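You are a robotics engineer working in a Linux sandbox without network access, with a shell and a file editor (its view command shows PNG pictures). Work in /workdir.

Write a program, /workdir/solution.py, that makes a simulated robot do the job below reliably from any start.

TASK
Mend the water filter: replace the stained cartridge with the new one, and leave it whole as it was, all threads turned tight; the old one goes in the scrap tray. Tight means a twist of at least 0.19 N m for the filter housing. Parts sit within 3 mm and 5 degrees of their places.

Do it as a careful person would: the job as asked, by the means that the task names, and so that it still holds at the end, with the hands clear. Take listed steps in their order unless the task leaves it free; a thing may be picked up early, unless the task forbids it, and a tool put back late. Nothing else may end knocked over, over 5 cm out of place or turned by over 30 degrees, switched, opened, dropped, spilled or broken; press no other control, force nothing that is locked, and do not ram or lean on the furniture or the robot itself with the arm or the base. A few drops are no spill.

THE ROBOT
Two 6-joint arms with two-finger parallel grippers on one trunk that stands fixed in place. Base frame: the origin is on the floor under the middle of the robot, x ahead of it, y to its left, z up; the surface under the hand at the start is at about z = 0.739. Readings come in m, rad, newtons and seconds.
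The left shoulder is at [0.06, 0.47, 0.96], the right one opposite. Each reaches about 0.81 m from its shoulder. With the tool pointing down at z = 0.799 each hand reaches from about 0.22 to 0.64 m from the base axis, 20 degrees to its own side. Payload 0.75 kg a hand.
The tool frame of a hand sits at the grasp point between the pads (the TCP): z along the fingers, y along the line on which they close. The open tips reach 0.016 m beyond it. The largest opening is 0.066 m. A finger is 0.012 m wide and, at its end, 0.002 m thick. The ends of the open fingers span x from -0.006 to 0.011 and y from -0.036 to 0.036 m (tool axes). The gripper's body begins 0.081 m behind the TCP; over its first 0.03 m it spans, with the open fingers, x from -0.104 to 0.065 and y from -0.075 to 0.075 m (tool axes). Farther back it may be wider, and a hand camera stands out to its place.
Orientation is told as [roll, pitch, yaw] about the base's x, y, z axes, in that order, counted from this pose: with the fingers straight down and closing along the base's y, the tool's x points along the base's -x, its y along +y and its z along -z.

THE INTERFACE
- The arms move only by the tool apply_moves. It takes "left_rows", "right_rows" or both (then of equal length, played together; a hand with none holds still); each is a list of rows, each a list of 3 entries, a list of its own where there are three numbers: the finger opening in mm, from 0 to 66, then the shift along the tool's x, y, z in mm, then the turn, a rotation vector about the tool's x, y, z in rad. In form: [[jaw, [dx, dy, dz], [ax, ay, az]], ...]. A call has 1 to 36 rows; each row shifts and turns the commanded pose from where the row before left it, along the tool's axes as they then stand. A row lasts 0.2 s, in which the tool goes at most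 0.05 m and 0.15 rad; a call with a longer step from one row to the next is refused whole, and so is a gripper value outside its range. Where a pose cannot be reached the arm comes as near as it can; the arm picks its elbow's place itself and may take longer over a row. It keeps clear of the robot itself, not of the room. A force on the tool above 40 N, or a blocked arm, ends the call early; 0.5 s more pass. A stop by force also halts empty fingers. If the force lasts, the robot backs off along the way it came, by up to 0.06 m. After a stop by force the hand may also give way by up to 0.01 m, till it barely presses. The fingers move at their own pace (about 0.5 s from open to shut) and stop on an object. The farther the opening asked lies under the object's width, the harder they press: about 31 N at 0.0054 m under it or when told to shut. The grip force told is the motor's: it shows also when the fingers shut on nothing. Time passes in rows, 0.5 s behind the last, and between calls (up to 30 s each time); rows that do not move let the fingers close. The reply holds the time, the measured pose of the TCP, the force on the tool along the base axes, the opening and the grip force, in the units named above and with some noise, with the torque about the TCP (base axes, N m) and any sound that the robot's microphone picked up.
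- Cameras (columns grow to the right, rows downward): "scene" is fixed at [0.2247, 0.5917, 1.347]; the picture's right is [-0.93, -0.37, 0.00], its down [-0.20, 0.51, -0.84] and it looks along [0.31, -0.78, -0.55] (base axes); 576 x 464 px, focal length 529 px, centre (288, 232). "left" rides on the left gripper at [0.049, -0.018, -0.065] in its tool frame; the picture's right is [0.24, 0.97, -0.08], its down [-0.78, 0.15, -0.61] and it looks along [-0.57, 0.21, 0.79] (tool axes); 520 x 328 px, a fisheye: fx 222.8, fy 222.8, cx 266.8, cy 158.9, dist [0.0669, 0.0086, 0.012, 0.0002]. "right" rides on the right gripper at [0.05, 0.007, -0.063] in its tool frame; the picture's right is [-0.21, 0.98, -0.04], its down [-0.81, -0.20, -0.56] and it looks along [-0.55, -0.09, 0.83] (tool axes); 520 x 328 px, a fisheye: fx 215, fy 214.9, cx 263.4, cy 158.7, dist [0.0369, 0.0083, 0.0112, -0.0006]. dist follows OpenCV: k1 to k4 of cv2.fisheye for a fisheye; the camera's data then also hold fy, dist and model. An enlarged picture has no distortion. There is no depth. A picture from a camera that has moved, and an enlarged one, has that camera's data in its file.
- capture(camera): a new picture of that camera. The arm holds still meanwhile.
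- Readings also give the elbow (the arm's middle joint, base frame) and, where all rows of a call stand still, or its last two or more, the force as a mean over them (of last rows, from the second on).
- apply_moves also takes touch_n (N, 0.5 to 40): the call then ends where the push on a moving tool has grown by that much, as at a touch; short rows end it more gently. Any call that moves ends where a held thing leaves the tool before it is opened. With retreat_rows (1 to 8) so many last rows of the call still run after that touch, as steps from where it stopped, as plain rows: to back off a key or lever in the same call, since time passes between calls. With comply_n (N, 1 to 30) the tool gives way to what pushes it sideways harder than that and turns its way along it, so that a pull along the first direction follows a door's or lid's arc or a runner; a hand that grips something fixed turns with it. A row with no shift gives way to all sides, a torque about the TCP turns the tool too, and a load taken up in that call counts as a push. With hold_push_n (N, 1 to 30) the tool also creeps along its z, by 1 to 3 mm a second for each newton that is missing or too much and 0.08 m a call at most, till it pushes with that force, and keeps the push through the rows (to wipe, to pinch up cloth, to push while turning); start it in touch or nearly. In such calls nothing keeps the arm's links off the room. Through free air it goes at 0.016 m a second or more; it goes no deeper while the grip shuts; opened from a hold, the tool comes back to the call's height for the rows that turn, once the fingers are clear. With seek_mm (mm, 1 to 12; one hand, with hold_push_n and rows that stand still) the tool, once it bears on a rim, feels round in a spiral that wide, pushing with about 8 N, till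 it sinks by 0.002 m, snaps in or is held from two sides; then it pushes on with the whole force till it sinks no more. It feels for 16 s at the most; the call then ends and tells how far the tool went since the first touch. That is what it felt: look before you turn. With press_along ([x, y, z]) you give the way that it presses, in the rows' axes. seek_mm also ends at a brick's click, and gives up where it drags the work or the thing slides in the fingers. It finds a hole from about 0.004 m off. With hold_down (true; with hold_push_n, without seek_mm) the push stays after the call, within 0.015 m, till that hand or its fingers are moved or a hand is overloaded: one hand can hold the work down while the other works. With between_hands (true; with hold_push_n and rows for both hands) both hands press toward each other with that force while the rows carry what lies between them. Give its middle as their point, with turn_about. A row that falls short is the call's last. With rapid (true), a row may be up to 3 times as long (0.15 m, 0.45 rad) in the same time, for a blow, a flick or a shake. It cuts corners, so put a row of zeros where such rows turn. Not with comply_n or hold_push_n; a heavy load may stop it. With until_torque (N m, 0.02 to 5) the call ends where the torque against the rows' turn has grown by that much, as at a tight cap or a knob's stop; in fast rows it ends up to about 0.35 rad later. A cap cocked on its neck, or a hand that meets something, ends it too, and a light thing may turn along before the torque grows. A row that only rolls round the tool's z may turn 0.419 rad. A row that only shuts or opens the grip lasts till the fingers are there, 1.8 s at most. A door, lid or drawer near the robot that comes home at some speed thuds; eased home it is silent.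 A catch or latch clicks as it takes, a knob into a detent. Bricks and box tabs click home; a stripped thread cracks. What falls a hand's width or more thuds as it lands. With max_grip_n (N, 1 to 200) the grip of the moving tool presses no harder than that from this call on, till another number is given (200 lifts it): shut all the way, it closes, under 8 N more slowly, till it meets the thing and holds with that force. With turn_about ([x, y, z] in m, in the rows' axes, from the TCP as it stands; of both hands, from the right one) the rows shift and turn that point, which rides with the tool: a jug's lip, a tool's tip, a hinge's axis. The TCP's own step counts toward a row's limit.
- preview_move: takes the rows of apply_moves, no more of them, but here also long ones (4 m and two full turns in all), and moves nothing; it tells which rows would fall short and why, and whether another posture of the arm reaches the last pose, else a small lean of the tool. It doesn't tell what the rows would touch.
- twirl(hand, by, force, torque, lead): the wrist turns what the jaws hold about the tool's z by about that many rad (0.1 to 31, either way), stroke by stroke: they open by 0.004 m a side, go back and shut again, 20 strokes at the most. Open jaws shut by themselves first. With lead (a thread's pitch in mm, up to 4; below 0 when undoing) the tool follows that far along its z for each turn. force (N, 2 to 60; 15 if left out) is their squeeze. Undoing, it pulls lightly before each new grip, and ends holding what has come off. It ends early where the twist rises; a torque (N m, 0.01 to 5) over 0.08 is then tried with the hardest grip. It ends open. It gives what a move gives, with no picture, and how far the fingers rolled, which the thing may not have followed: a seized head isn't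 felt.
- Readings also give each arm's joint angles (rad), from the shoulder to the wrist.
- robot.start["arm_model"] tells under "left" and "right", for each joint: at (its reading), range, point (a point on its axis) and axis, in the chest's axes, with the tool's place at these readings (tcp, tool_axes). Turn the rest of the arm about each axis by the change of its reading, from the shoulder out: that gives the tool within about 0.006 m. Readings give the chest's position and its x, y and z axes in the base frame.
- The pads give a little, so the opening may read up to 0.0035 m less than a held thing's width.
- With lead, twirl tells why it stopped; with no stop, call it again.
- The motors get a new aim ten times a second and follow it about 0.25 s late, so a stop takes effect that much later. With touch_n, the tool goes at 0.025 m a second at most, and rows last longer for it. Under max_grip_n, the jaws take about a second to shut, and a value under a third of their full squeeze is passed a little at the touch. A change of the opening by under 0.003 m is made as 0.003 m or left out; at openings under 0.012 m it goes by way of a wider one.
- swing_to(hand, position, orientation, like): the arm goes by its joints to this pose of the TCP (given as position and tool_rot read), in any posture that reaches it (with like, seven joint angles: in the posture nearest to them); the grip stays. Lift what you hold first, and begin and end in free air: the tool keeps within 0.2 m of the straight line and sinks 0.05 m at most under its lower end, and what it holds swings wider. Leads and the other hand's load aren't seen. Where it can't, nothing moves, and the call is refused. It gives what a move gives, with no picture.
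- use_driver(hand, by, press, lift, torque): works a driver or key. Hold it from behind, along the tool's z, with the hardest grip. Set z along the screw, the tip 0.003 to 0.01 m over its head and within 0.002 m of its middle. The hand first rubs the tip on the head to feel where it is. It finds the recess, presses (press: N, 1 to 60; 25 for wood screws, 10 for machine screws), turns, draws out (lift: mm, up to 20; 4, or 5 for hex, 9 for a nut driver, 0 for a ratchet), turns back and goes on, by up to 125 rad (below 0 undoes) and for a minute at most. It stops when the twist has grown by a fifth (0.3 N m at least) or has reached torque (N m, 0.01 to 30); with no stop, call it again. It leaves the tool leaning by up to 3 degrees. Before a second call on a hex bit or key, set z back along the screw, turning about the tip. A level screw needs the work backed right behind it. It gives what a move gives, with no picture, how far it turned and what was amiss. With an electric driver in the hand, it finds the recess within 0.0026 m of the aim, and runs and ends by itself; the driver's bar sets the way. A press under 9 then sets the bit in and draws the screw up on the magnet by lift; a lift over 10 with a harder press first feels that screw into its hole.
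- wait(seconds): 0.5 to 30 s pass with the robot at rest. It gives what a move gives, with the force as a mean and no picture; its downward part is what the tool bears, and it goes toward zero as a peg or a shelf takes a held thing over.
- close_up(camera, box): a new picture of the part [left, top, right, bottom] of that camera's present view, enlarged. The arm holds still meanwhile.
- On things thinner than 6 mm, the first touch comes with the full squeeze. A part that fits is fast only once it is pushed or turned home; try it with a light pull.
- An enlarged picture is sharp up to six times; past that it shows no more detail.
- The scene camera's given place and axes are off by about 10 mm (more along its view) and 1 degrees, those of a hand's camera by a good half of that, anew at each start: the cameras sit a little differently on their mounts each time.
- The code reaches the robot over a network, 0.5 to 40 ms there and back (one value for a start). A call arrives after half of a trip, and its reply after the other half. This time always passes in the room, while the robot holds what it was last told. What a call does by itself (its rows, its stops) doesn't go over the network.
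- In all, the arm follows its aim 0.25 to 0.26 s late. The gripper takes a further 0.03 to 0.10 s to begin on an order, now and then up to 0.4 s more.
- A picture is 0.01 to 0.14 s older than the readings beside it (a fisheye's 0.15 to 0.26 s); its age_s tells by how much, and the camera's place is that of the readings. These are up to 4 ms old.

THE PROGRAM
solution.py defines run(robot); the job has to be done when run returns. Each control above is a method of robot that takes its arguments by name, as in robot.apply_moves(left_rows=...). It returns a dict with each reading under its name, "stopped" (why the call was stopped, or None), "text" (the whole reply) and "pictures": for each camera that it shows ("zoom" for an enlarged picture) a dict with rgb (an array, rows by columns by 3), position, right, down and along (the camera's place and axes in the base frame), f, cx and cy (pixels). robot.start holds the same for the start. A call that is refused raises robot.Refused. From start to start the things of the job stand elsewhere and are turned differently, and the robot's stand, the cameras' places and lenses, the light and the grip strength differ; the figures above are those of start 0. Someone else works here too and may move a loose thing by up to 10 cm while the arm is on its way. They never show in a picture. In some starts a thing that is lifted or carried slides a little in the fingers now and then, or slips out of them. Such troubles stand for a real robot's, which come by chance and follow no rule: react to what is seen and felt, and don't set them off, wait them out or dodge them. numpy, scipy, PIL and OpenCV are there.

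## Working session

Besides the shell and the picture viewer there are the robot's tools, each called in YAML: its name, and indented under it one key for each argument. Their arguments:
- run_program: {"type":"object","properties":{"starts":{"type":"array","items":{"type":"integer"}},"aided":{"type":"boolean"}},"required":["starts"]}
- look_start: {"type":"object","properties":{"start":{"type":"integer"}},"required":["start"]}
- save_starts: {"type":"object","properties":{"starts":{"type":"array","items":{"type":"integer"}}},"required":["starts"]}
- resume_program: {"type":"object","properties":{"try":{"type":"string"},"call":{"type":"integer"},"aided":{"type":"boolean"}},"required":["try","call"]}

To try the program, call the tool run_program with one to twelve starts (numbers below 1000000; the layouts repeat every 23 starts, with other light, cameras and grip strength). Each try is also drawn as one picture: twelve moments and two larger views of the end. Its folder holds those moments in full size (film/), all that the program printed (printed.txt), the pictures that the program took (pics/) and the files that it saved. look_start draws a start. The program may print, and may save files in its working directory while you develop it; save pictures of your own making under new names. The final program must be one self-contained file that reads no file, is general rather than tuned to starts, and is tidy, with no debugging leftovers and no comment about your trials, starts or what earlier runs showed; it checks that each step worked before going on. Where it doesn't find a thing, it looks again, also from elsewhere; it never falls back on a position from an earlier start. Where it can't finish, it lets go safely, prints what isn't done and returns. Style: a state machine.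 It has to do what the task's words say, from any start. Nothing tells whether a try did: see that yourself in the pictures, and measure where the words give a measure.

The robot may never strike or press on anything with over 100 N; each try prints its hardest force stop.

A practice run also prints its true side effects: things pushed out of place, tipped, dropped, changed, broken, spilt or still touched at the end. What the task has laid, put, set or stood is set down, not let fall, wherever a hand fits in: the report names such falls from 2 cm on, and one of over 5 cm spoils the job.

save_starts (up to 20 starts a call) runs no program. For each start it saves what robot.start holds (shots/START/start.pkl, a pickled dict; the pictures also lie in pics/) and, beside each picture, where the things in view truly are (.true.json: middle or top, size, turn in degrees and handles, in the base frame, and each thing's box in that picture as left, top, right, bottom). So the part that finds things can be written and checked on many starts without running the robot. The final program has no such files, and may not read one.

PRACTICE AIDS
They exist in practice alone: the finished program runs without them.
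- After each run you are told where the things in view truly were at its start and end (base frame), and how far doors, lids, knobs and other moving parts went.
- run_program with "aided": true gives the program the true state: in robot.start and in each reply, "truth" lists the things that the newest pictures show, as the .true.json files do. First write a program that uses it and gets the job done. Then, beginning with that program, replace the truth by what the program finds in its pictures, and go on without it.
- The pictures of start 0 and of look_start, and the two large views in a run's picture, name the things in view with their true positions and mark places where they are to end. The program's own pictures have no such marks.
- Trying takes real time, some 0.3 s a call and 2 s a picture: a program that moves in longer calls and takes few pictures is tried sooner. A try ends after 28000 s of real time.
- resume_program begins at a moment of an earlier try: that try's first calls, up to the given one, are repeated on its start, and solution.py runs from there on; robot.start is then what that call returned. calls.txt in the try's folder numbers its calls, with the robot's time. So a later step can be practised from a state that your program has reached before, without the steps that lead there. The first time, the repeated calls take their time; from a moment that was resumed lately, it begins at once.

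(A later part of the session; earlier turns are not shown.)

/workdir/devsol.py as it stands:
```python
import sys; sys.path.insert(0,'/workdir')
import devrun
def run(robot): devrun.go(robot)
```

```bash
cd /workdir && cat src/f_cell.py
```

```text
# --------------------------------------------------------------- the bench

TABLE_AREA, ROLLING_AREA = (150, 720, -520, 380), (130, 830, -600, 480)
ON_FILTER, STANDING, FALLEN, IN_HAND = "on the filter", "standing on the table", "fallen over", "in the hand"
IN_TRAY, LOST, GIVEN_UP = "in the tray", "out of sight", "not found or out of reach"
SEARCH_STEPS = [(0, 0), (-90, 0), (0, -130), (0, 130), (90, -70), (90, 70), (-150, -200), (-150, 200), (200, 0),
                (200, -200)]
TABLE_VIEWS = [(-20, -140, 0), (20, -210, 0), (-70, -70, 0)]
SIDE_VIEWS = [(0.0, 0.0), (0.4, 1.2), (0.4, -1.2), (-0.3, 0.0), (0.45, 0.0)]


class Part:
    """A round part and where it is.

    `band` is the width of its blue ends. `grip` is counted from its foot; `seat`, and
    `entry` where it first meets its mate, from the table.
    """

    def __init__(self, name, top, foot, band, grip, seat, entry, squeeze):
        self.name, self.top, self.foot, self.band = name, top, foot, band
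        self.grip, self.seat, self.entry, self.squeeze = grip, seat, entry, squeeze
        self.radius, _, self.height = top[-1].corners.max(0)
        self.body = lathe((self.radius, 0), (self.radius, self.height))
        self.place = ON_FILTER
        self.pose = self.in_hand = None

    def held_across(self):
        return self.in_hand[2, 2] > -0.95


class Bench:
    """What is known of the things on the bench, and how the hands keep clear of them."""

    def __init__(self, robot):
        self.link = Link(robot)
        self.right, self.left = Arm(self.link, "right"), Arm(self.link, "left")
        self.old, self.new = (Part(name, CARTRIDGE_TOP, CARTRIDGE_FOOT, 8, 97, DECK, SPIGOT_TOP, 25)
                              for name in ("stained cartridge", "new cartridge"))
        self.cap = Part("centring cap", CAP_TOP, [], 0, 19, 131.8, 139.8, 22)
        self.housing = Part("housing", HOUSING_TOP, HOUSING_FOOT, 22, 120, DECK + 0.3, 145.0, 200)
        self.new.place = LOST
        self.parts = [self.old, self.new, self.cap, self.housing]
        self.holds = {self.right: None, self.left: None}
        self.size, self.floor = 1.03, 739.0
        self.base = self.tray = self.tray_shape = None
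        self.ground, self.room, self.backdrop = np.zeros((0, 3)), np.zeros(0), np.zeros((0, 4))

    def scaled(self, frame):
        return frame @ sized(self.size)

    def level(self, height):
        """The filter's own frame, this high up its axis."""
        return self.base @ pose(UP * height * self.size)

    def along(self, part, share):
        """The point on the part's axis at this share of its height."""
        return carry(self.scaled(part.pose), UP * part.height * share)

    def offset(self, part):
        """Where the part's foot lies from its seat, in the filter's axes."""
        return carry(inv(self.level(part.seat)), part.pose[:3, 3])

    def lies_in_tray(self, part):
        ends = carry(inv(self.tray), [self.along(part, 0), self.along(part, 1)])
        dbg('ends in tray', ends.ravel(), corners_of(self.tray_shape).max(0)) #D
        return (abs(ends) < corners_of(self.tray_shape).max(0) + UP * 10).all() and np.ptp(ends[:, 2]) < 22

    def filter_shape(self):
        fitted = [part for part in self.parts if part.place == ON_FILTER and part is not self.holds[self.right]]
        if not fitted:
            return [screen((26, DECK), (26, NECK_TOP))] + BLOCK
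        return lifted(fitted[-1].top, fitted[-1].seat) + [screen((29, DECK))] + BLOCK

    def obstacles(self, but=None):
        """Balls (x, y, z, radius) that fill the filter and the parts on the table."""
        tower = corners_of(self.filter_shape())[:, 2].max()
        balls = [(self.base, (x, y, 16), 17) for x in np.linspace(-112, 39, 9) for y in np.linspace(-41, 41, 5)]
        balls += [(self.base, (0, 0, z), 32) for z in np.linspace(25, tower - 20, 7)]
        balls += [(self.base, point, 9) for point in TAP_LINE]
        for part in self.parts:
            if part.place in (STANDING, FALLEN) and part is not but:
                balls += [(part.pose, (0, 0, z), part.radius + 2) for z in np.linspace(10, part.height - 10, 7)]
        return np.array([(*carry(self.scaled(frame), point), radius * self.size) for frame, point, radius in balls])

    def clutter(self, but=None):
        """The obstacles, the tray's rim, and what stands behind the filter."""
        length, width, height = corners_of(self.tray_shape).max(0)
        steps = np.linspace(-1, 1, 17)
        rim = [(*carry(self.tray, (length * x, width * y, height - 4)), 4)
               for x in steps for y in steps if max(abs(x), abs(y)) == 1]
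        beyond = (abs(carry(inv(self.tray), self.backdrop[:, :3])[:, :2]) > (length + 20, width + 20)).any(1)
        return np.r_[self.obstacles(but), rim, self.backdrop[beyond]]

    def in_backdrop(self, point):
        tall = self.backdrop[self.backdrop[:, 2] > self.floor + 80]
        return (norm(tall[:, :2] - point[:2], axis=1) < 20).any()

    def gaps(self, hand, balls):
        """For each box of the open hand, its least gap to the balls or (but for the fingers) the table."""
        local = carry(inv(hand), np.concatenate([balls[:, :3] - UP * rise for rise in (0, 50, 100)]))[:, None]
        beyond = np.maximum(HAND_BOXES[:, 0] - local, local - HAND_BOXES[:, 1])
        gaps = norm(np.maximum(beyond, 0), axis=2) + np.minimum(beyond.max(2), 0) - np.tile(balls[:, 3:], (3, 1))
        heights = (HAND_BOXES[2:] * hand[2, :3]).min(1).sum(1) + hand[2, 3] - self.floor
        return np.minimum(gaps.min(0), np.r_[np.inf, np.inf, heights])

    def free_spots(self, part):
        """Bare places within the right hand's reach, and how well each suits; the housing leaves one for the cap."""
        balls = self.obstacles(but=part)
        reach = norm(self.ground[:, :2] - self.right.shoulder[:2], axis=1)
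        gaps = norm(self.ground[:, None, :2] - balls[:, :2], axis=2) - balls[:, 3]
        usable = (self.room > 36) & (gaps.min(1) > 36) & (reach > 240) & (reach < 540)
        usable &= self.ground[:, 0] > TRUNK_FRONT + 90
        if not usable.any():
            raise Trouble("no free place is seen on the table")
        spots, room = self.ground[usable], self.room[usable] - 45
        gap = gaps[usable][:, balls[:, 2] > self.floor + 60].min(1)
        for other in self.parts:
            if other.place == FALLEN:
                gap = np.minimum(gap, norm(spots - self.along(other, 0.5), axis=1) - 70)
        score = np.minimum(room, gap - 115)
        if part is self.housing and self.cap.place == ON_FILTER:
            left_for_cap = np.minimum(score, norm(spots[:, None] - spots, axis=2) - 145).max(1)
            score = np.minimum(np.minimum(room, gap - 75), left_for_cap) + 0.05 * room
        return spots, score

    def safe_heights(self, path, hang, width):
        """How high the hand has to be at each point of a path, with a load that hangs so low and so wide."""
        balls = self.obstacles()
        gaps = norm(path[:, None, :2] - balls[:, :2], axis=2) - balls[:, 3]
        over = np.select([gaps < width, gaps < 70, gaps < 135], [hang + 15, TIP + 15, -35], -np.inf)
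        return (balls[:, 2] + balls[:, 3] + over).max(1, initial=self.floor + 50 + hang)

    def travel(self, arm, goal):
        """Takes the hand to the goal, over whatever stands in the way; an upright load goes up and down aslant."""
        here, part = arm.pose(), self.holds[arm]
        load = np.r_[[UP * TIP], carry(self.scaled(part.in_hand), part.body) if part else np.zeros((0, 3))]
        load = np.concatenate([load @ frame[:3, :3].T for frame in (here, goal)])
        wide = max(here[2, 2], goal[2, 2]) > -0.94 or (part and part.held_across())
        path = np.linspace(here[:3, 3], goal[:3, 3], 30)
        heights = self.safe_heights(path, -load[:, 2].min(), 170 if wide else norm(load[:, :2], axis=1).max() + 30)
        stops = [(here, 0, heights.max()), (goal, -1, heights.max())]
        if part and not wide and np.ptp(heights) > 30:
            up, down = (max(np.argmax(way > way[0]), 1) for way in (heights, heights[::-1]))
            stops = [(here, 0, heights[0]), (goal, up - 1, heights.max()),
                     (goal, -down, heights.max()), (goal, -1, heights[-1])]
        over = [arm.eased(pose((*path[k, :2], height), frame[:3, :3]))
                for frame, k, height in stops if path[k, 2] < height]
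        direct = norm((path[-1] - path[0])[:2]) < 25 and norm(rotvec(goal[:3, :3] @ here[:3, :3].T)) < 0.3
        arm.move(*([] if direct else over), goal)

    def rest(self, arm):
        if norm(arm.pose()[:3, 3] - REST[arm.side][:3, 3]) > 40:
            self.travel(arm, REST[arm.side])

    def make_way(self, arm):
        """Rests the other arm."""
        self.rest(self.left if arm is self.right else self.right)


class Lookout(Bench):
    """The looks that keep the knowledge of the bench up to date."""

    def look(self, arm, box=NEAR_BOX):
        """A picture; what the hand holds is measured in it."""
        view, part = arm.look(box), self.holds[arm]
        if part:
            self.check_grip(arm)
            if not part.held_across():
                self.see_held(view, part)
            part.pose = arm.pose() @ part.in_hand
            view.covers.append(view.pixels(carry(self.scaled(part.pose), part.body)))
        return view

    def gripping(self, arm):
        return abs(arm.opening() - 2 * self.holds[arm].radius * self.size + 1) < 6 and arm.jaw == 0

    def check_grip(self, arm):
        if not self.gripping(arm):
            raise Trouble(f"the {self.holds[arm].name} is not in the {arm.side} hand")

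    def see_held(self, view, part):
        frame = self.scaled(self.right.pose() @ part.in_hand)
        fit = view.refine(part.top + part.foot, frame, reaches=NEAR)
        if not fit.good():
            dbg('held first', fit.shares, fit.counts) #D
            tops = [view.refine(part.top, view.slide(part.top, frame @ pose(-UP * slid), 8.0), tilt=8 * DEG)
                    for slid in (0, 6, 12)]
            fit = max(tops, key=lambda top: top.shares[-1])
            if part.foot:
                fit = best_of([fit_ends(view, part.top, part.foot, fit.pose, 5 * DEG)], 0.5) or fit
        dbg_fit(view, 'held ' + part.name, part.top + part.foot, fit) #D
        if not fit.good(0.45):
            raise Trouble(f"the {part.name} is not seen in the hand")
        dbg('   slid', (inv(self.right.pose()) @ rigid(fit.pose))[:3, 3] - part.in_hand[:3, 3]) if norm((inv(self.right.pose()) @ rigid(fit.pose))[:3, 3] - part.in_hand[:3, 3]) > 3.5 else 0 #D
        part.in_hand = inv(self.right.pose()) @ rigid(fit.pose)

    def see_filter(self, view, shape=None):
        """Finds the filter near where it was, on the table. Tells whether it is there."""
        shape, frame = shape or self.filter_shape(), self.scaled(self.base)
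        height = np.clip(frame[2, 3], self.floor - 3, self.floor + 3)

        def fits_from(start):
            start = pose(view.at_height(start[:3, 3], height), start[:3, :3])
            return [view.refine(shape, start, reaches=reaches, shift=(20.0, 20.0, 3.0), tilt=2 * DEG)
                    for reaches in (FAR, NEAR)]

        fits = fits_from(frame)
        if not best_of(fits, 0.95, 15):
            fits += fits_from(view.slide(shape, frame, 25.0))
        fit = best_of([fit for fit in fits if angle_between(fit.pose[:3, 2], UP) < 6 * DEG], count=15)
        dbg_fit(view, 'filter', shape, fit) #D
        if fit:
            self.base = rigid(fit.pose)
        return fit is not None

    def see_top(self, view, part, frame, reach=15.0, expected=True):
        """Finds the part's top near where `frame` puts it. Tells whether it is there."""
        start = view.slide(part.top, self.scaled(frame), reach)
        fit = view.refine(part.top, start, reaches=NEAR, tilt=0.2 * DEG)
        if not fit.good(0.85) and norm(frame[:2, 3] - self.base[:2, 3]) < 20:
            fit = view.refine(part.top, fit.pose, reaches=NEAR, tilt=6 * DEG)
            fit.pose = self.scaled(pose(carry(fit.pose, UP * part.grip) - UP * part.grip * self.size))
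        distance = norm(carry(fit.pose, UP * part.height) - view.camera[:3, 3])
        share = 0.85 if not expected else 0.75 if part is not self.cap else 0.45 if part.place == STANDING else 0.55
        found = fit.good(share) and abs(fit.pose[2, 3] - frame[2, 3]) < 6 + 0.07 * distance
        dbg_fit(view, 'top ' + part.name + str(found), part.top, fit) #D
        if found:
            part.pose = rigid(fit.pose)
        return found

    def see_fitted(self, view, part):
        """Finds the filter and, on its own, the part that is uppermost on it."""
        tower = screen((30, DECK), (part.radius + 2, part.seat + part.height + 8))
        return self.see_filter(view, [tower] + BLOCK) and any(
            self.see_top(view, part, self.level(part.seat + high), 10.0, high < 5) for high in (2, 15))

    def see_standing(self, view, part):
        """Finds the part upright, where it was or anywhere else on the table or the filter's deck."""
        if part.place == STANDING:
            x, y, z = part.pose[:3, 3]
            if self.see_top(view, part, pose((x, y, z if z > self.floor + 20 else self.floor)), 20.0):
                return True
        taken = [self.base] + [other.pose for other in self.parts if other.place == STANDING and other is not part]
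        height, eye = part.height * self.size, view.camera[:3, 3]
        for step in (0, DECK):
            level = self.floor + step * self.size + height
            for top in view.discs(part.top[-1].colour, part.radius * self.size, level, TABLE_AREA):
                foot = view.at_height(top, level) - UP * height
                on_deck = beside_block(carry(inv(self.scaled(self.base)), foot)) < 0
                if on_deck == (step > 0) and all(norm(foot[:2] - frame[:2, 3]) > 38 for frame in taken):
                    if not self.in_backdrop(foot) and self.see_top(view, part, pose(foot), 5.0, expected=False):
                        part.pose = pose(foot) if norm(top - eye) > 200 else part.pose
                        return True
        return False

    def fit_skirt(self, view, middle, axis, tilt):
        """Fits the loose cap's outline by its hue or by its darkness, whichever shows it better."""
        frame = self.scaled(pose(middle, swing(UP, axis))) @ pose(-UP * SKIRT_TOP / 2)
        shapes = [[Piece(colour, SKIRT)] for colour in ("drab", "grey")]
        fits = [view.refine(shape, view.slide(shape, frame, 20.0), tilt=tilt) for shape in shapes]
        for fit in fits:
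            fit.shares *= -10 < carry(fit.pose, UP * SKIRT_TOP / 2)[2] - self.floor < DECK + 45
        return max(fits, key=lambda fit: fit.shares[0])

    def skirt_fits(self, view, middle):
        """The fits, at any slant, of the cap's outline near a point."""
        axes = [rot(heading(yaw * DEG) * tilt * DEG) @ UP for tilt in (33, 66) for yaw in range(0, 360, 45)]
        fits = [self.fit_skirt(view, middle, axis, 10 * DEG) for axis in [UP] + axes]
        return [fit for fit in fits if fit.good(0.55, 12) and looks_grey(view, fit.pose)]

    def find_cap(self, views, middle):
        """The pose of the cap that explains its outlines from several sides, or None."""
        guesses = [(carry(fit.pose, UP * SKIRT_TOP / 2), unit(fit.pose[:3, 2]))
                   for view in views for fit in self.skirt_fits(view, middle)]
        trials = [[self.fit_skirt(view, *guess, 0.1 * DEG) for view in views] for guess in guesses]
        fits = max(trials, key=lambda fits: sum(fit.shares[0] for fit in fits if fit.good(0.3, 12)), default=[])
        for view, fit in zip(views, fits): dbg_fit(view, 'cap ' + str(fit.pose[:3, 3]) + str(fit.pose[:3, 2]), CAP_SKIRT, fit) #D
        seen = [(view, fit.pose) for view, fit in zip(views, fits) if fit.good(0.5, 12)]
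        if len(seen) < 2 or np.ptp([frame[:3, 3] for _, frame in seen], axis=0).max() > 25:
            return None
        turned, faces = pose(UP * SKIRT_TOP, FINGERS_DOWN), []
        for view, frame in seen:
            facing = unit(frame[:3, 3] - view.camera[:3, 3]) @ frame[:3, 2]
            faces.append((abs(facing), view, frame if facing > 0 else frame @ turned))
        _, view, face = max(faces, key=first)
        return rigid(face if looks_hollow(view, face) else face @ turned)

    def cap_candidates(self, view):
        """The middles of the grey discs that may be the cap, the nearest to its last place first."""
        found = []
        for disc in view.discs("grey", self.cap.radius * self.size, self.floor + 15, TABLE_AREA, most=8):
            middle = view.at_height(disc, self.floor + 15)
            if looks_grey(view, pose(middle) @ sized(0.6)) and not self.in_backdrop(middle):
                fit = best_of(self.skirt_fits(view, middle))
                dbg_fit(view, 'cap candidate', CAP_SKIRT, fit) #D
                found += [carry(fit.pose, UP * SKIRT_TOP / 2)] if fit else []
        return sorted(found, key=lambda middle: norm(middle[:2] - self.cap.pose[:2, 3]))

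    def see_fallen_cap(self, view):
        """Finds the tipped or upturned cap where it was. Tells whether it is there."""
        cap = self.cap
        fit = self.fit_skirt(view, self.along(cap, 0.5), cap.pose[:3, 2], 0.3 * DEG)
        dbg_fit(view, 'fallen cap' + str(fit.pose[:3, 3]) + str(fit.pose[:3, 2]), CAP_SKIRT, fit) #D
        if fit.good(0.45):
            cap.pose = rigid(fit.pose)
        return fit.good(0.45)

    def looks_like(self, view, part, frame):
        """Whether what lies at `frame` is this cartridge by its stain, or the housing the right way round."""
        if part is self.housing:
            foot, top = housing_bands(view, frame)
            return top > foot
        axis = carry(frame, np.outer(np.linspace(0.25, 0.75, 9) * part.height, UP))
        return (np.median(view.sample(view.tint("red"), view.pixels(axis))) > 0.06) == (part is self.old)

    def see_side(self, view, part, frames):
        """Finds the part on its side, near one of these poses. Tells whether it is there."""
        fits = [view.refine(part.top + part.foot, frame, reaches=reaches, tilt=10 * DEG)
                for frame in frames for reaches in (FAR, (24, 16) + FAR)]
        level = self.floor + part.radius * self.size
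        fit = best_of([fit for fit in fits if fit.counts.min() >= 8 and abs(fit.pose[2, 2]) < 0.6
                       and -20 < carry(fit.pose, UP * part.height / 2)[2] - level < 60
                       and self.looks_like(view, part, fit.pose)], 0.7)
        dbg_fit(view, 'lying ' + part.name, part.top + part.foot, fit) #D
        if fit:
            part.pose = rigid(fit.pose)
        return fit is not None

    def see_end(self, view, part):
        """Finds a lying part about where it was, if just one of its ends is in the picture."""
        shape = part.top + part.foot
        fit = view.refine(shape, view.slide(shape, self.scaled(part.pose), 15.0), shift=8.0, tilt=0.5 * DEG)
        dbg_fit(view, 'end ' + part.name, shape, fit) #D
        found = fit.counts.min() < 8 and fit.good(0.75)
        if found:
            part.pose = rigid(fit.pose)
        return found

    def see_lying(self, view, part):
        """Finds the part on its side, where it was or anywhere else in the picture."""
        if part.pose is None:
            return False
        if part is self.cap:
            return self.see_fallen_cap(view)
        before, lay = self.scaled(part.pose), abs(part.pose[2, 2]) < 0.6
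        if lay and (self.see_side(view, part, [before, view.slide(part.top + part.foot, before, 25.0)])
                    or part.place == FALLEN and self.see_end(view, part)):
            return True
        radius, length, band = self.size * np.array([part.radius, part.height, part.band])
        guesses = [self.scaled(guess) for height in (0, DECK)
                   for guess in lying_guesses(view, radius, length, band, self.floor + height + radius, ROLLING_AREA)]
        if not self.see_side(view, part, guesses):
            return False
        way = before[:3, 2] if lay else (self.along(part, 0.5) - before[:3, 3]) * (1, 1, 0)
        if part is not self.housing and way @ part.pose[:3, 2] < 0:
            part.pose = self.end_for_end(part)
        return True

    def end_for_end(self, part):
        return part.pose @ pose(UP * part.height * self.size, FINGERS_DOWN)

    def see_tray(self, view):
        """Finds the tray again, where it was or shoved aside."""
        fit = (best_of([view.refine(self.tray_shape, view.slide(self.tray_shape, self.tray, 30.0))], count=20)
               or find_moved(view, self.tray_shape, self.tray))
        dbg_fit(view, 'tray', self.tray_shape, fit) #D
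        if fit:
            rim = view.at_height(carry(fit.pose, UP * TRAY_RIM), self.floor + TRAY_RIM)
            dbg('tray shift', rim - UP * TRAY_RIM - self.tray[:3, 3]) #D
            self.tray = pose(rim - UP * TRAY_RIM, rot(UP * bearing(fit.pose[:3, 0])))
        return fit is not None

    def viewpoints(self, arm, point):
        """Yields wide pictures from more and more places over and around a point."""
        self.make_way(arm)
        for dx, dy in SEARCH_STEPS:
            y = np.clip(point[1] + dy, *((-420, 60) if arm is self.right else (0, 380)))
            self.travel(arm, arm.facing(np.array([np.clip(point[0] + dx, 280, 620), y, self.floor]), 310.0))
            yield self.look(arm, WIDE_BOX)

    def search_filter(self):
        for view in self.viewpoints(self.right, self.base[:3, 3]):
            frame = self.scaled(self.base)
            fit = find_moved(view, self.filter_shape(), frame) or find_moved(view, BLOCK, frame)
            dbg_fit(view, 'search filter', BLOCK, fit) #D
            if fit:
                self.base = rigid(fit.pose)
                return
        raise Trouble("the filter is not found")

    def search_tray(self):
        turns = itertools.cycle((0.0, 0.6, -0.6, 1.2))
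        for view in self.viewpoints(self.left, self.base[:3, 3] + (80, 280, 0)):
            found = find_tray(view, self.floor, TABLE_AREA)
            if found:
                self.travel(self.left, self.left.facing(found[0][:3, 3], 310.0, aside=next(turns)))
                found = find_tray(self.look(self.left, WIDE_BOX), self.floor, around(found[0], 190))
            if found and found[3]:
                self.tray, self.tray_shape = found[0], tray_shape(*found[1:3])
                dbg('tray', self.tray[:3, 3], bearing(self.tray[:3, 0]) / DEG, found[1:]) #D
                return
        raise Trouble("the tray is not found")

    def search_cap(self):
        """Looks at each grey disc from several sides, to learn whether it is the cap and how it lies."""
        arm, cap, tried = self.right, self.cap, []
        for view in self.viewpoints(arm, cap.pose[:3, 3]):
            for middle in self.cap_candidates(view):
                if sum(norm(middle - other) < 40 for other in tried) > 1:
                    continue
                tried.append(middle)
                views = []
                for lean, aside in SIDE_VIEWS:
                    goal = arm.facing(middle, 250.0, lean, aside)
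                    if arm.posture(goal, arm.joints()):
                        self.travel(arm, goal)
                        views.append(self.look(arm, arm.box_on(middle, 110)))
                frame = self.find_cap(views, middle)
                if frame is not None:
                    cap.pose = frame if frame[2, 2] < 0.98 else pose(frame[:3, 3])
                    return FALLEN if frame[2, 2] < 0.98 else STANDING
        return GIVEN_UP

    def confirm(self, arm, view, part, see):
        """Whether the part is seen at the same place from another side, as its drawing on the leaflet is not."""
        middle = self.along(part, 0.5)
        for lean, aside in SIDE_VIEWS:
            goal = arm.facing(middle, 270.0, lean, aside)
            apart = angle_between(view.camera[:3, 3] - middle, carry(goal, arm.mount[:3, 3]) - middle)
            if apart > 0.3 and arm.is_easy(goal, arm.joints()):
                self.travel(arm, goal)
                found = see(self.look(arm, arm.box_on(middle, part.height)), part)
                return found and norm((self.along(part, 0.5) - middle)[:2]) < 30
        return False

    def search_part(self, part):
        """Looks for a part on the filter, fallen over and upright on the table. Tells where it is."""
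        right, last = self.right, (self.base if part.pose is None else part.pose)[:3, 3]
        mates = [self.old, self.new] if part in (self.old, self.new) else [part]
        if norm(last[:2] - self.base[:2, 3]) < 60 and all(mate.place != ON_FILTER for mate in mates):
            self.search_filter()
            self.travel(right, right.leaning(right.upright(self.level(part.seat + part.height + 65)[:3, 3])))
            if self.see_fitted(self.look(right), part):
                return ON_FILTER
        if part is self.cap:
            return self.search_cap()
        arms = [right, self.left] if part is self.old else [right]
        for arm in sorted(arms, key=lambda arm: norm(arm.shoulder - last)):
            for view in self.viewpoints(arm, last):
                dbg_fit(view, 'search', None, None) #D
                for see, place in ((self.see_lying, FALLEN), (self.see_standing, STANDING)):
                    if see(view, part) and self.confirm(arm, view, part, see):
                        return IN_TRAY if part is self.old and self.lies_in_tray(part) else place
        return GIVEN_UP

    def map_table(self, with_backdrop=False):
        """Looks over the table beside the filter: what stands there and where it is bare."""
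        self.make_way(self.right)
        base, maps = raised(self.base, self.floor - self.base[2, 3]), []
        for shift in TABLE_VIEWS:
            self.travel(self.right, self.right.facing(base[:3, 3] + shift, 320.0))
            view = self.look(self.right, WIDE_BOX)
            ground, room = free_table(view, base, self.size, TABLE_AREA)
            maps.append(((room > 36).sum(), view, ground, room))
            if maps[-1][0] > 120:
                break
        _, view, self.ground, self.room = max(maps, key=first)
        if with_backdrop:
            self.note_backdrop()
        for part in self.parts:
            if part.place in (STANDING, LOST) and self.see_standing(view, part):
                part.place = STANDING

    def note_backdrop(self):
        """Takes what is not bare table to rise steeply behind the filter, and fences off the bench on the right."""
        behind = (self.room < -35) & (self.ground[:, 0] > self.base[0, 3] + 70)
        slope = self.ground[behind][::3] + np.outer(np.minimum(-1.4 * self.room[behind][::3], 250), UP)
        bare = self.ground[self.room > 0, :2]
        posts = np.mgrid[280:720:25, -700:self.base[1, 3] - 220:20].T.reshape(-1, 2)
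        posts = posts[within(bare, posts + (0, 75), 0) & ~within(bare, posts, 30)]
        self.backdrop = np.pad(np.r_[slope, np.c_[posts, np.full(len(posts), self.floor + 200)]], ((0, 0), (0, 1)))
```

```bash
cd /workdir && cat src/b_shapes.py; cat devrun.py; ls runs/044_start12 runs/044_start16
```

```text
# ------------------------------------------------------------------ shapes
# A shape is a list of convex pieces, front to back. The filter's parts share one
# size factor, which is measured. Round parts have their origin in the middle of their foot.


class Piece:
    """A convex piece of one colour; only the outline at its `crisp` corners is an edge."""

    def __init__(self, colour, corners, crisp=None):
        self.colour = colour
        self.corners = np.asarray(corners, float)
        self.crisp = np.ones(len(corners), bool) if crisp is None else crisp(self.corners)


def lathe(*profile):
    angles = np.linspace(0, 2 * np.pi, 60, endpoint=False)
    return np.concatenate([np.c_[r * np.cos(angles), r * np.sin(angles), np.full(60, z)]
                           for r, z in profile])


def rounded_block(back, front, side, radius, *profile):
    centres = [(front - radius, side - radius), (back + radius, side - radius),
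               (back + radius, radius - side), (front - radius, radius - side)]
    return np.array([(x, y, z) + (radius - inset) * heading((k + part) * np.pi / 2)
                     for inset, z in profile for k, (x, y) in enumerate(centres)
                     for part in np.linspace(0, 1, 6)])


def finger(opening, side, length=1.0):
    tip = np.array([[-2, 0, 16], [8, 0, 16], [8, 1.72, 16], [-2, 1.72, 16]])
    root = np.array([[-13.1, 3, -15], [14, 3, -15], [14, 15.55, -15], [-13.1, 15.55, -15]])
    return (np.r_[tip, tip + length * (root - tip)] + (0, opening / 2, 0)) * (1, side, 1)


def screen(*profile):
    """A piece that only hides what lies behind it."""
    return Piece("dark", lathe(*profile), lambda c: np.zeros(len(c), bool))


def lifted(shape, height):
    return [Piece(piece.colour, piece.corners + UP * height, lambda _: piece.crisp) for piece in shape]


def corners_of(shape):
    return np.concatenate([piece.corners for piece in shape])


def sized(size):
    return np.diag([size, size, size, 1.0])


def rigid(frame):
    """A shape's pose without its size factor."""
    return pose(frame[:3, 3], frame[:3, :3] / norm(frame[:3, 0]))


def beside_block(points):
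    """How far points, in the filter's own frame, lie outside its block as seen from above."""
    corners = corners_of(BLOCK)
    return np.maximum(corners.min(0) - points, points - corners.max(0))[..., :2].max(-1)


def tray_shape(length, width):
    return [Piece("red", rounded_block(-length / 2, length / 2, width / 2, 9.0, (8, 0), (0, TRAY_RIM)))]


DECK, NECK_TOP, SPIGOT_TOP, TAP_TOP = 33.0, 46.0, 50.0, 191.0
SKIRT_TOP, KNOB_TOP, TRAY_FLOOR, TRAY_RIM = 11.4, 22.5, 4.0, 35.0
TAP_LINE = ([(-100, 23, z) for z in range(40, 155, 12)]
            + [(-137 + 37 * np.cos(a), 23, 150 + 37 * np.sin(a)) for a in np.linspace(0, 4.0, 13)])

BLOCK = [Piece("white", rounded_block(-128.8, 55.4, 58.0, 6.0,
                                      (3.7, 0), (0, 3.7), (0, DECK - 3.6), (3.6, DECK)))]
HOUSING_TOP = [Piece("blue", lathe((27.05, 130), (29, 128.1), (29, 118)), lambda c: c[:, 2] > 120)]
HOUSING_FOOT = [Piece("blue", lathe((29.4, 0), (29.9, 12), (29.9, 14), (29, 118)), lambda c: c[:, 2] < 13)]
CARTRIDGE_TOP = [Piece("navy", lathe((19.75, 106.8), (19.75, 98.8)), lambda c: c[:, 2] > 102)]
CARTRIDGE_FOOT = [Piece("blue", lathe((19.75, 0), (19.75, 8), (19, 98)), lambda c: c[:, 2] < 1)]
STAINED_PLEATS = [Piece("red", lathe((19, 8), (19, 98.8)))]
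SKIRT = lathe((23.2, SKIRT_TOP), (23.8, SKIRT_TOP - 0.6), (23.8, 0))
CAP_TOP = [screen((7.5, SKIRT_TOP), (7.5, KNOB_TOP)), Piece("grey", SKIRT)]
CAP_SKIRT = CAP_TOP[1:] #D


import sys; sys.path.insert(0,'/workdir')
import numpy as np, cv2, os, traceback, pickle
import core
from core import *
np.set_printoptions(precision=2,suppress=True,linewidth=170)
class Rec:
    def __init__(s,robot,out):
        s.r=robot; s.log=[('start',{},robot.start)]; s.start=robot.start; s.Refused=robot.Refused; s.T={}; s.shown={}; s.n=-1; s.out=out
    def __getattr__(s,n):
        def f(**k):
            o=getattr(s.r,n)(**k); s.log.append((n,k,o))
            if o['pictures']: s.n+=1
            for t in o.get('truth',[]): s.T[t['name']]=t
            ex=[l for l in o['text'].split('\n') if l and not l.startswith(('left_','right_','chest','t:','stops so far')) and 'joints allow' not in l]
            if ex and not o['pictures']: s.out('  !! call',len(s.log)-1,o.get('t'),ex)
            return o
        return f
def go(robot,body=None):
    f=open('dbg.txt','w')
    def out(*a,**k): print(*a,**k,file=f,flush=True)
    fits=[]
    rb=Rec(robot,out); os.makedirs('ov',exist_ok=True)
    def fit(view,tag,shape,ft):
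        if ft is not None: fits.append((rb.n,tag,[(p.colour,p.corners,p.crisp) for p in shape],ft.pose,view.camera,list(view.covers)))
        if not hasattr(view,'im'): view.im=(255*(view.rgb/255.)**.65).astype(np.uint8); view.k=0; view.n=rb.n
        if ft is not None:
            for pts,n in view.outline(shape,ft.pose):
                for a in view.pixels(carry(ft.pose,pts)): cv2.circle(view.im,tuple(np.round(a).astype(int)),1,(255,255,0),-1)
            tag+=f' {ft.shares} {ft.counts}'
        view.k+=1; cv2.putText(view.im,f'{view.n} {tag}',(4,18*view.k),0,.55,(255,255,0),1,cv2.LINE_AA)
        cv2.imwrite(f'ov/{view.n:03d}.jpg',view.im[...,::-1]); out('    pic',view.n,tag,'' if ft is not None else 'NONE')
    def truth(*names):
        for n,t in rb.T.items():
            if n in('filter housing','water filter','centring cap','new cartridge','stained cartridge','scrap tray'):
                l=(t['centre'],t['yaw'],t['tilt'],t['foot_top_z'])
                if n in names or (not names and rb.shown.get(n)!=l): out('   true',n,*l); rb.shown[n]=l
    core.dbg,core.dbg_fit,core.dbg_truth=out,fit,truth
    core.dbg_img=lambda im: cv2.imwrite(f'ov/{rb.n:03d}_m.jpg',im.astype(np.uint8))
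    try: (body or core.run)(rb)
    except Exception as e: out(traceback.format_exc()); truth(); print('FAILED',repr(e))
    finally: pickle.dump(rb.log,open('log.pkl','wb')); pickle.dump(fits,open('fits.pkl','wb'))
runs/044_start12:
calls.txt
film
film.png
pics
printed.txt
solution.py

runs/044_start16:
calls.txt
film
film.png
pics
printed.txt
solution.py
```

View /workdir/runs/044_start16/film.png

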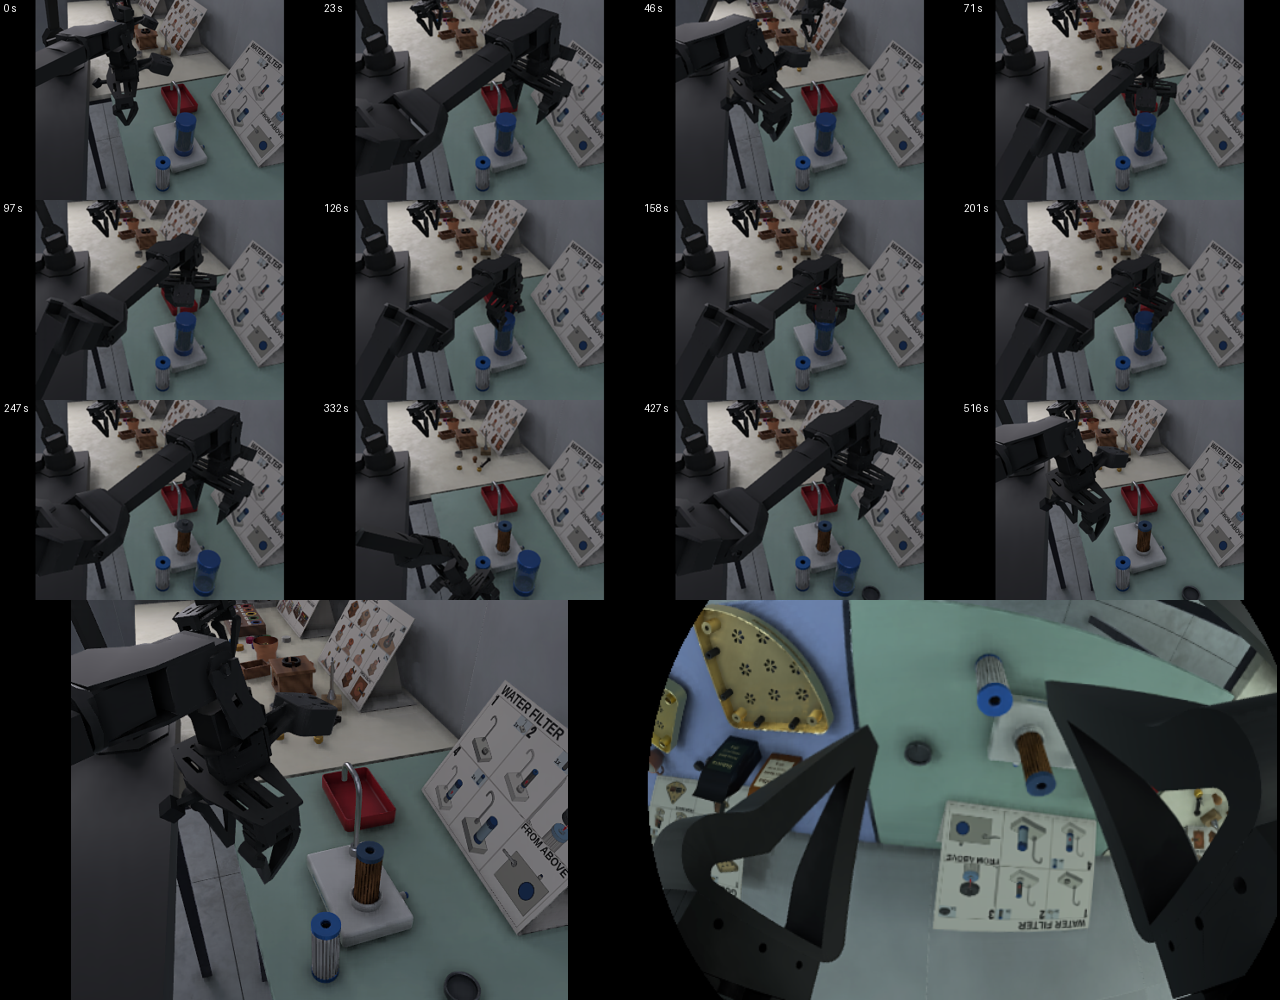

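```bash
cd /workdir && cat runs/044_start16/printed.txt | cut -c1-250; head -c 1500 runs/044_start16/calls.txt; grep -n -i "left the tool\|stop" runs/044_start16/calls.txt | head; cp devsol.py solution.py
```

```text
park: the right arm was stopped: stopped in row 20 (right hand): the held thing left the tool; the commanded pose is now the measured one
park: the right arm was stopped: stopped in row 18 (right hand): the held thing left the tool; the commanded pose is now the measured one
park: the right arm was stopped: stopped in row 16 (right hand): the held thing left the tool; the commanded pose is now the measured one
Not done: the filter is not closed tight over the new cartridge.
Not done: the stained cartridge is not in the scrap tray.
The stained cartridge is on the filter.
The new cartridge is standing on the table.
The centring cap is fallen over.
The housing is not found or out of reach.
1 1.8 s apply_moves
2 3.1 s apply_moves
3 4.2 s wait
4 4.2 s close_up
5 5.6 s apply_moves
6 6.7 s wait
7 6.7 s close_up
8 9.0 s apply_moves
9 10.0 s wait
10 10.1 s close_up
11 12.1 s apply_moves
12 13.2 s wait
13 13.2 s close_up
14 16.6 s apply_moves
15 17.7 s wait
16 17.7 s close_up
17 19.8 s apply_moves
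18 20.8 s wait
19 20.9 s close_up
20 23.3 s apply_moves
21 24.4 s wait
22 24.4 s close_up
23 27.0 s apply_moves
24 27.7 s apply_moves
25 28.8 s wait
26 28.8 s close_up
27 31.7 s apply_moves
28 32.7 s wait
29 32.7 s close_up
30 35.0 s apply_moves
31 36.0 s wait
32 36.1 s close_up
33 39.3 s apply_moves
34 40.4 s wait
35 40.4 s close_up
36 43.8 s apply_moves
37 44.8 s wait
38 44.9 s close_up
39 45.7 s apply_moves
40 46.7 s wait
41 46.7 s close_up
42 49.1 s apply_moves
43 51.9 s apply_moves
44 53.9 s apply_moves
45 54.9 s wait
46 54.9 s close_up
47 58.0 s apply_moves
48 59.0 s wait
49 59.0 s close_up
50 62.3 s apply_moves
51 63.3 s wait
52 63.4 s close_up
53 67.0 s apply_moves
54 68.1 s wait
55 68.1 s close_up
56 71.3 s apply_moves
57 72.4 s wait
58 72.4 s close_up
59 75.1 s apply_moves
60 76.7 s apply_moves
61 84.9 s apply_moves
62 87.4 s apply_moves
63 89.4 s apply_moves
64 92.0 s apply_moves
65 92.7 s apply_moves
66 96.1 s apply_moves
67 97.1 s wait
68 97.2 s close_up
69 100.2 s apply_moves
70 101.2 s wait
71 101.2 s close_up
72 104.5 s apply_moves
73 105.5 s wait
74 105.6 s close_up
75 109.0 s apply_moves
76 110.0 s wait
77 110.0 s close_up
78 113.3 s apply_moves
79 114.3 s 
```

run_program:
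  starts: [12,16,18,21]
  aided: true

```text
start 12: the program ran to its end; ended at 790 s after 606 calls; force stops 1, the hardest at 40 N; side effects: none; picture: runs/045_start12/film.png
truly, at the start (base frame, m): new cartridge middle [0.424, -0.122, 0.801], turned -37.0 degrees; filter housing middle [0.437, 0.039, 0.848], turned -97.0 degrees; stained cartridge middle [0.437, 0.039, 0.836], turned -97.0 degrees; scrap top [0.556, 0.314, 0.747], turned -95.0 degrees; water filter middle [0.454, 0.1, 0.845], turned -97.0 degrees; scrap tray middle [0.556, 0.314, 0.76], turned -95.0 degrees
truly, at the end (base frame, m): new cartridge middle [0.449, 0.018, 0.836], turned -27.0 degrees; centring cap middle [0.452, 0.022, 0.9], turned 162.0 degrees; filter housing middle [0.525, -0.202, 0.813], turned 106.0 degrees; stained cartridge middle [0.544, 0.312, 0.768], turned -5.0 degrees; scrap top [0.556, 0.314, 0.747], turned -95.0 degrees; water filter middle [0.465, 0.08, 0.845], turned -97.0 degrees; caddy shelf middle [0.46, -0.454, 0.761], turned -101.0 degrees; scrap tray middle [0.556, 0.314, 0.76], turned -95.0 degrees; sample bag middle [0.637, -0.415, 0.829]; top nut middle [0.417, 0.558, 0.752], turned -127.0 degrees
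fit_new: the right arm was stopped: stopped in row 4 (right hand): the force on the tool passed its limit at 40 N (the readings are from after the stop); the commanded pose is now the measured one
fit_cap: the centring cap is not seen in the hand
fit_cap: the centring cap is not seen in the hand
fit_cap: the centring cap is not seen in the hand
fit_cap: the centring cap is not seen in the hand
park: the centring cap is not seen in the hand
fit_cap: the centring cap is not seen in the hand
fit_cap: the centring cap is not seen in the hand
park: the centring cap is not seen in the hand
fit_cap: the centring cap is not seen in the hand
fit_cap: the centring cap is not seen in the hand
park: the centring cap is not seen in the hand
fit_cap: the centring cap is not seen in the hand
fit_cap: the centring cap is not seen in the hand
park: the centring cap is not seen in the hand
fit_cap: the centring cap is not seen in the hand
fit_cap: the centring cap is not seen in the hand
park: the centring cap is not seen in the hand
park: the centring cap is not seen in the hand
Not done: the filter is not closed tight over the new cartridge.
The stained cartridge is in the tray.
The new cartridge is on the filter.
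The centring cap is out of sight.
The housing is standing on the table.

start 16: the program ran to its end; ended at 713 s after 534 calls; force stops 0; side effects: none; picture: runs/045_start16/film.png
truly, at the start (base frame, m): new cartridge middle [0.399, -0.185, 0.796], turned 73.0 degrees; filter housing middle [0.491, -0.088, 0.844], turned -82.0 degrees; stained cartridge middle [0.491, -0.088, 0.831], turned -82.0 degrees; scrap top [0.556, 0.204, 0.743], turned -85.0 degrees; water filter middle [0.491, -0.024, 0.841], turned -82.0 degrees; scrap tray middle [0.556, 0.204, 0.757], turned -85.0 degrees
truly, at the end (base frame, m): new cartridge middle [0.484, -0.095, 0.831], turned 71.0 degrees; filter housing middle [0.484, -0.095, 0.844], turned 72.0 degrees; stained cartridge middle [0.55, 0.199, 0.764], turned 5.0 degrees; scrap top [0.556, 0.204, 0.743], turned -85.0 degrees; water filter middle [0.488, -0.031, 0.841], turned -86.0 degrees; scrap tray middle [0.556, 0.204, 0.757], turned -85.0 degrees; thrust collar middle [0.429, 0.527, 0.745], turned -109.0 degrees; top nut middle [0.528, 0.481, 0.748], turned -71.0 degrees
take_cap: the centring cap is not in the right hand
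fit_cap: the right arm was stopped: stopped in row 8 (right hand): the held thing left the tool; the commanded pose is now the measured one
The housing is tightened with 0.38 N m.
The filter is mended and the stained cartridge is in the scrap tray.

start 18: the program ran to its end; ended at 582 s after 439 calls; force stops 0; side effects: none; picture: runs/045_start18/film.png
truly, at the start (base frame, m): new cartridge middle [0.525, -0.204, 0.784], turned -63.0 degrees; filter housing middle [0.423, -0.045, 0.827], turned -101.0 degrees; stained cartridge middle [0.423, -0.045, 0.816], turned -101.0 degrees; scrap top [0.486, 0.235, 0.738], turned -90.0 degrees; water filter middle [0.441, 0.009, 0.824], turned -101.0 degrees; scrap tray middle [0.486, 0.235, 0.752], turned -90.0 degrees; leaflet middle [0.716, 0.06, 0.866], turned -101.0 degrees
truly, at the end (base frame, m): new cartridge middle [0.423, -0.045, 0.816], turned -44.0 degrees; filter housing middle [0.423, -0.045, 0.827], turned 102.0 degrees; stained cartridge middle [0.48, 0.232, 0.757], turned 0.0 degrees; scrap top [0.486, 0.235, 0.738], turned -90.0 degrees; scrap tray middle [0.486, 0.235, 0.752], turned -90.0 degrees; water filter middle [0.441, 0.009, 0.824], turned -101.0 degrees
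The housing is tightened with 0.37 N m.
The filter is mended and the stained cartridge is in the scrap tray.

start 21: the program ran to its end; ended at 620 s after 478 calls; force stops 0; side effects: none; picture: runs/045_start21/film.png
truly, at the start (base frame, m): new cartridge middle [0.48, -0.218, 0.803], turned 75.0 degrees; filter housing middle [0.48, -0.077, 0.852], turned -85.0 degrees; stained cartridge middle [0.48, -0.077, 0.839], turned -85.0 degrees; scrap top [0.574, 0.235, 0.749], turned -102.0 degrees; water filter middle [0.483, -0.012, 0.849], turned -85.0 degrees; scrap tray middle [0.574, 0.235, 0.763], turned -102.0 degrees
truly, at the end (base frame, m): new cartridge middle [0.474, -0.081, 0.839], turned 86.0 degrees; filter housing middle [0.474, -0.081, 0.852], turned 89.0 degrees; stained cartridge middle [0.569, 0.234, 0.77], turned -12.0 degrees; scrap top [0.574, 0.235, 0.749], turned -102.0 degrees; water filter middle [0.481, -0.016, 0.849], turned -88.0 degrees; scrap tray middle [0.574, 0.235, 0.763], turned -102.0 degrees
The housing is tightened with 0.36 N m.
The filter is mended and the stained cartridge is in the scrap tray.
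```

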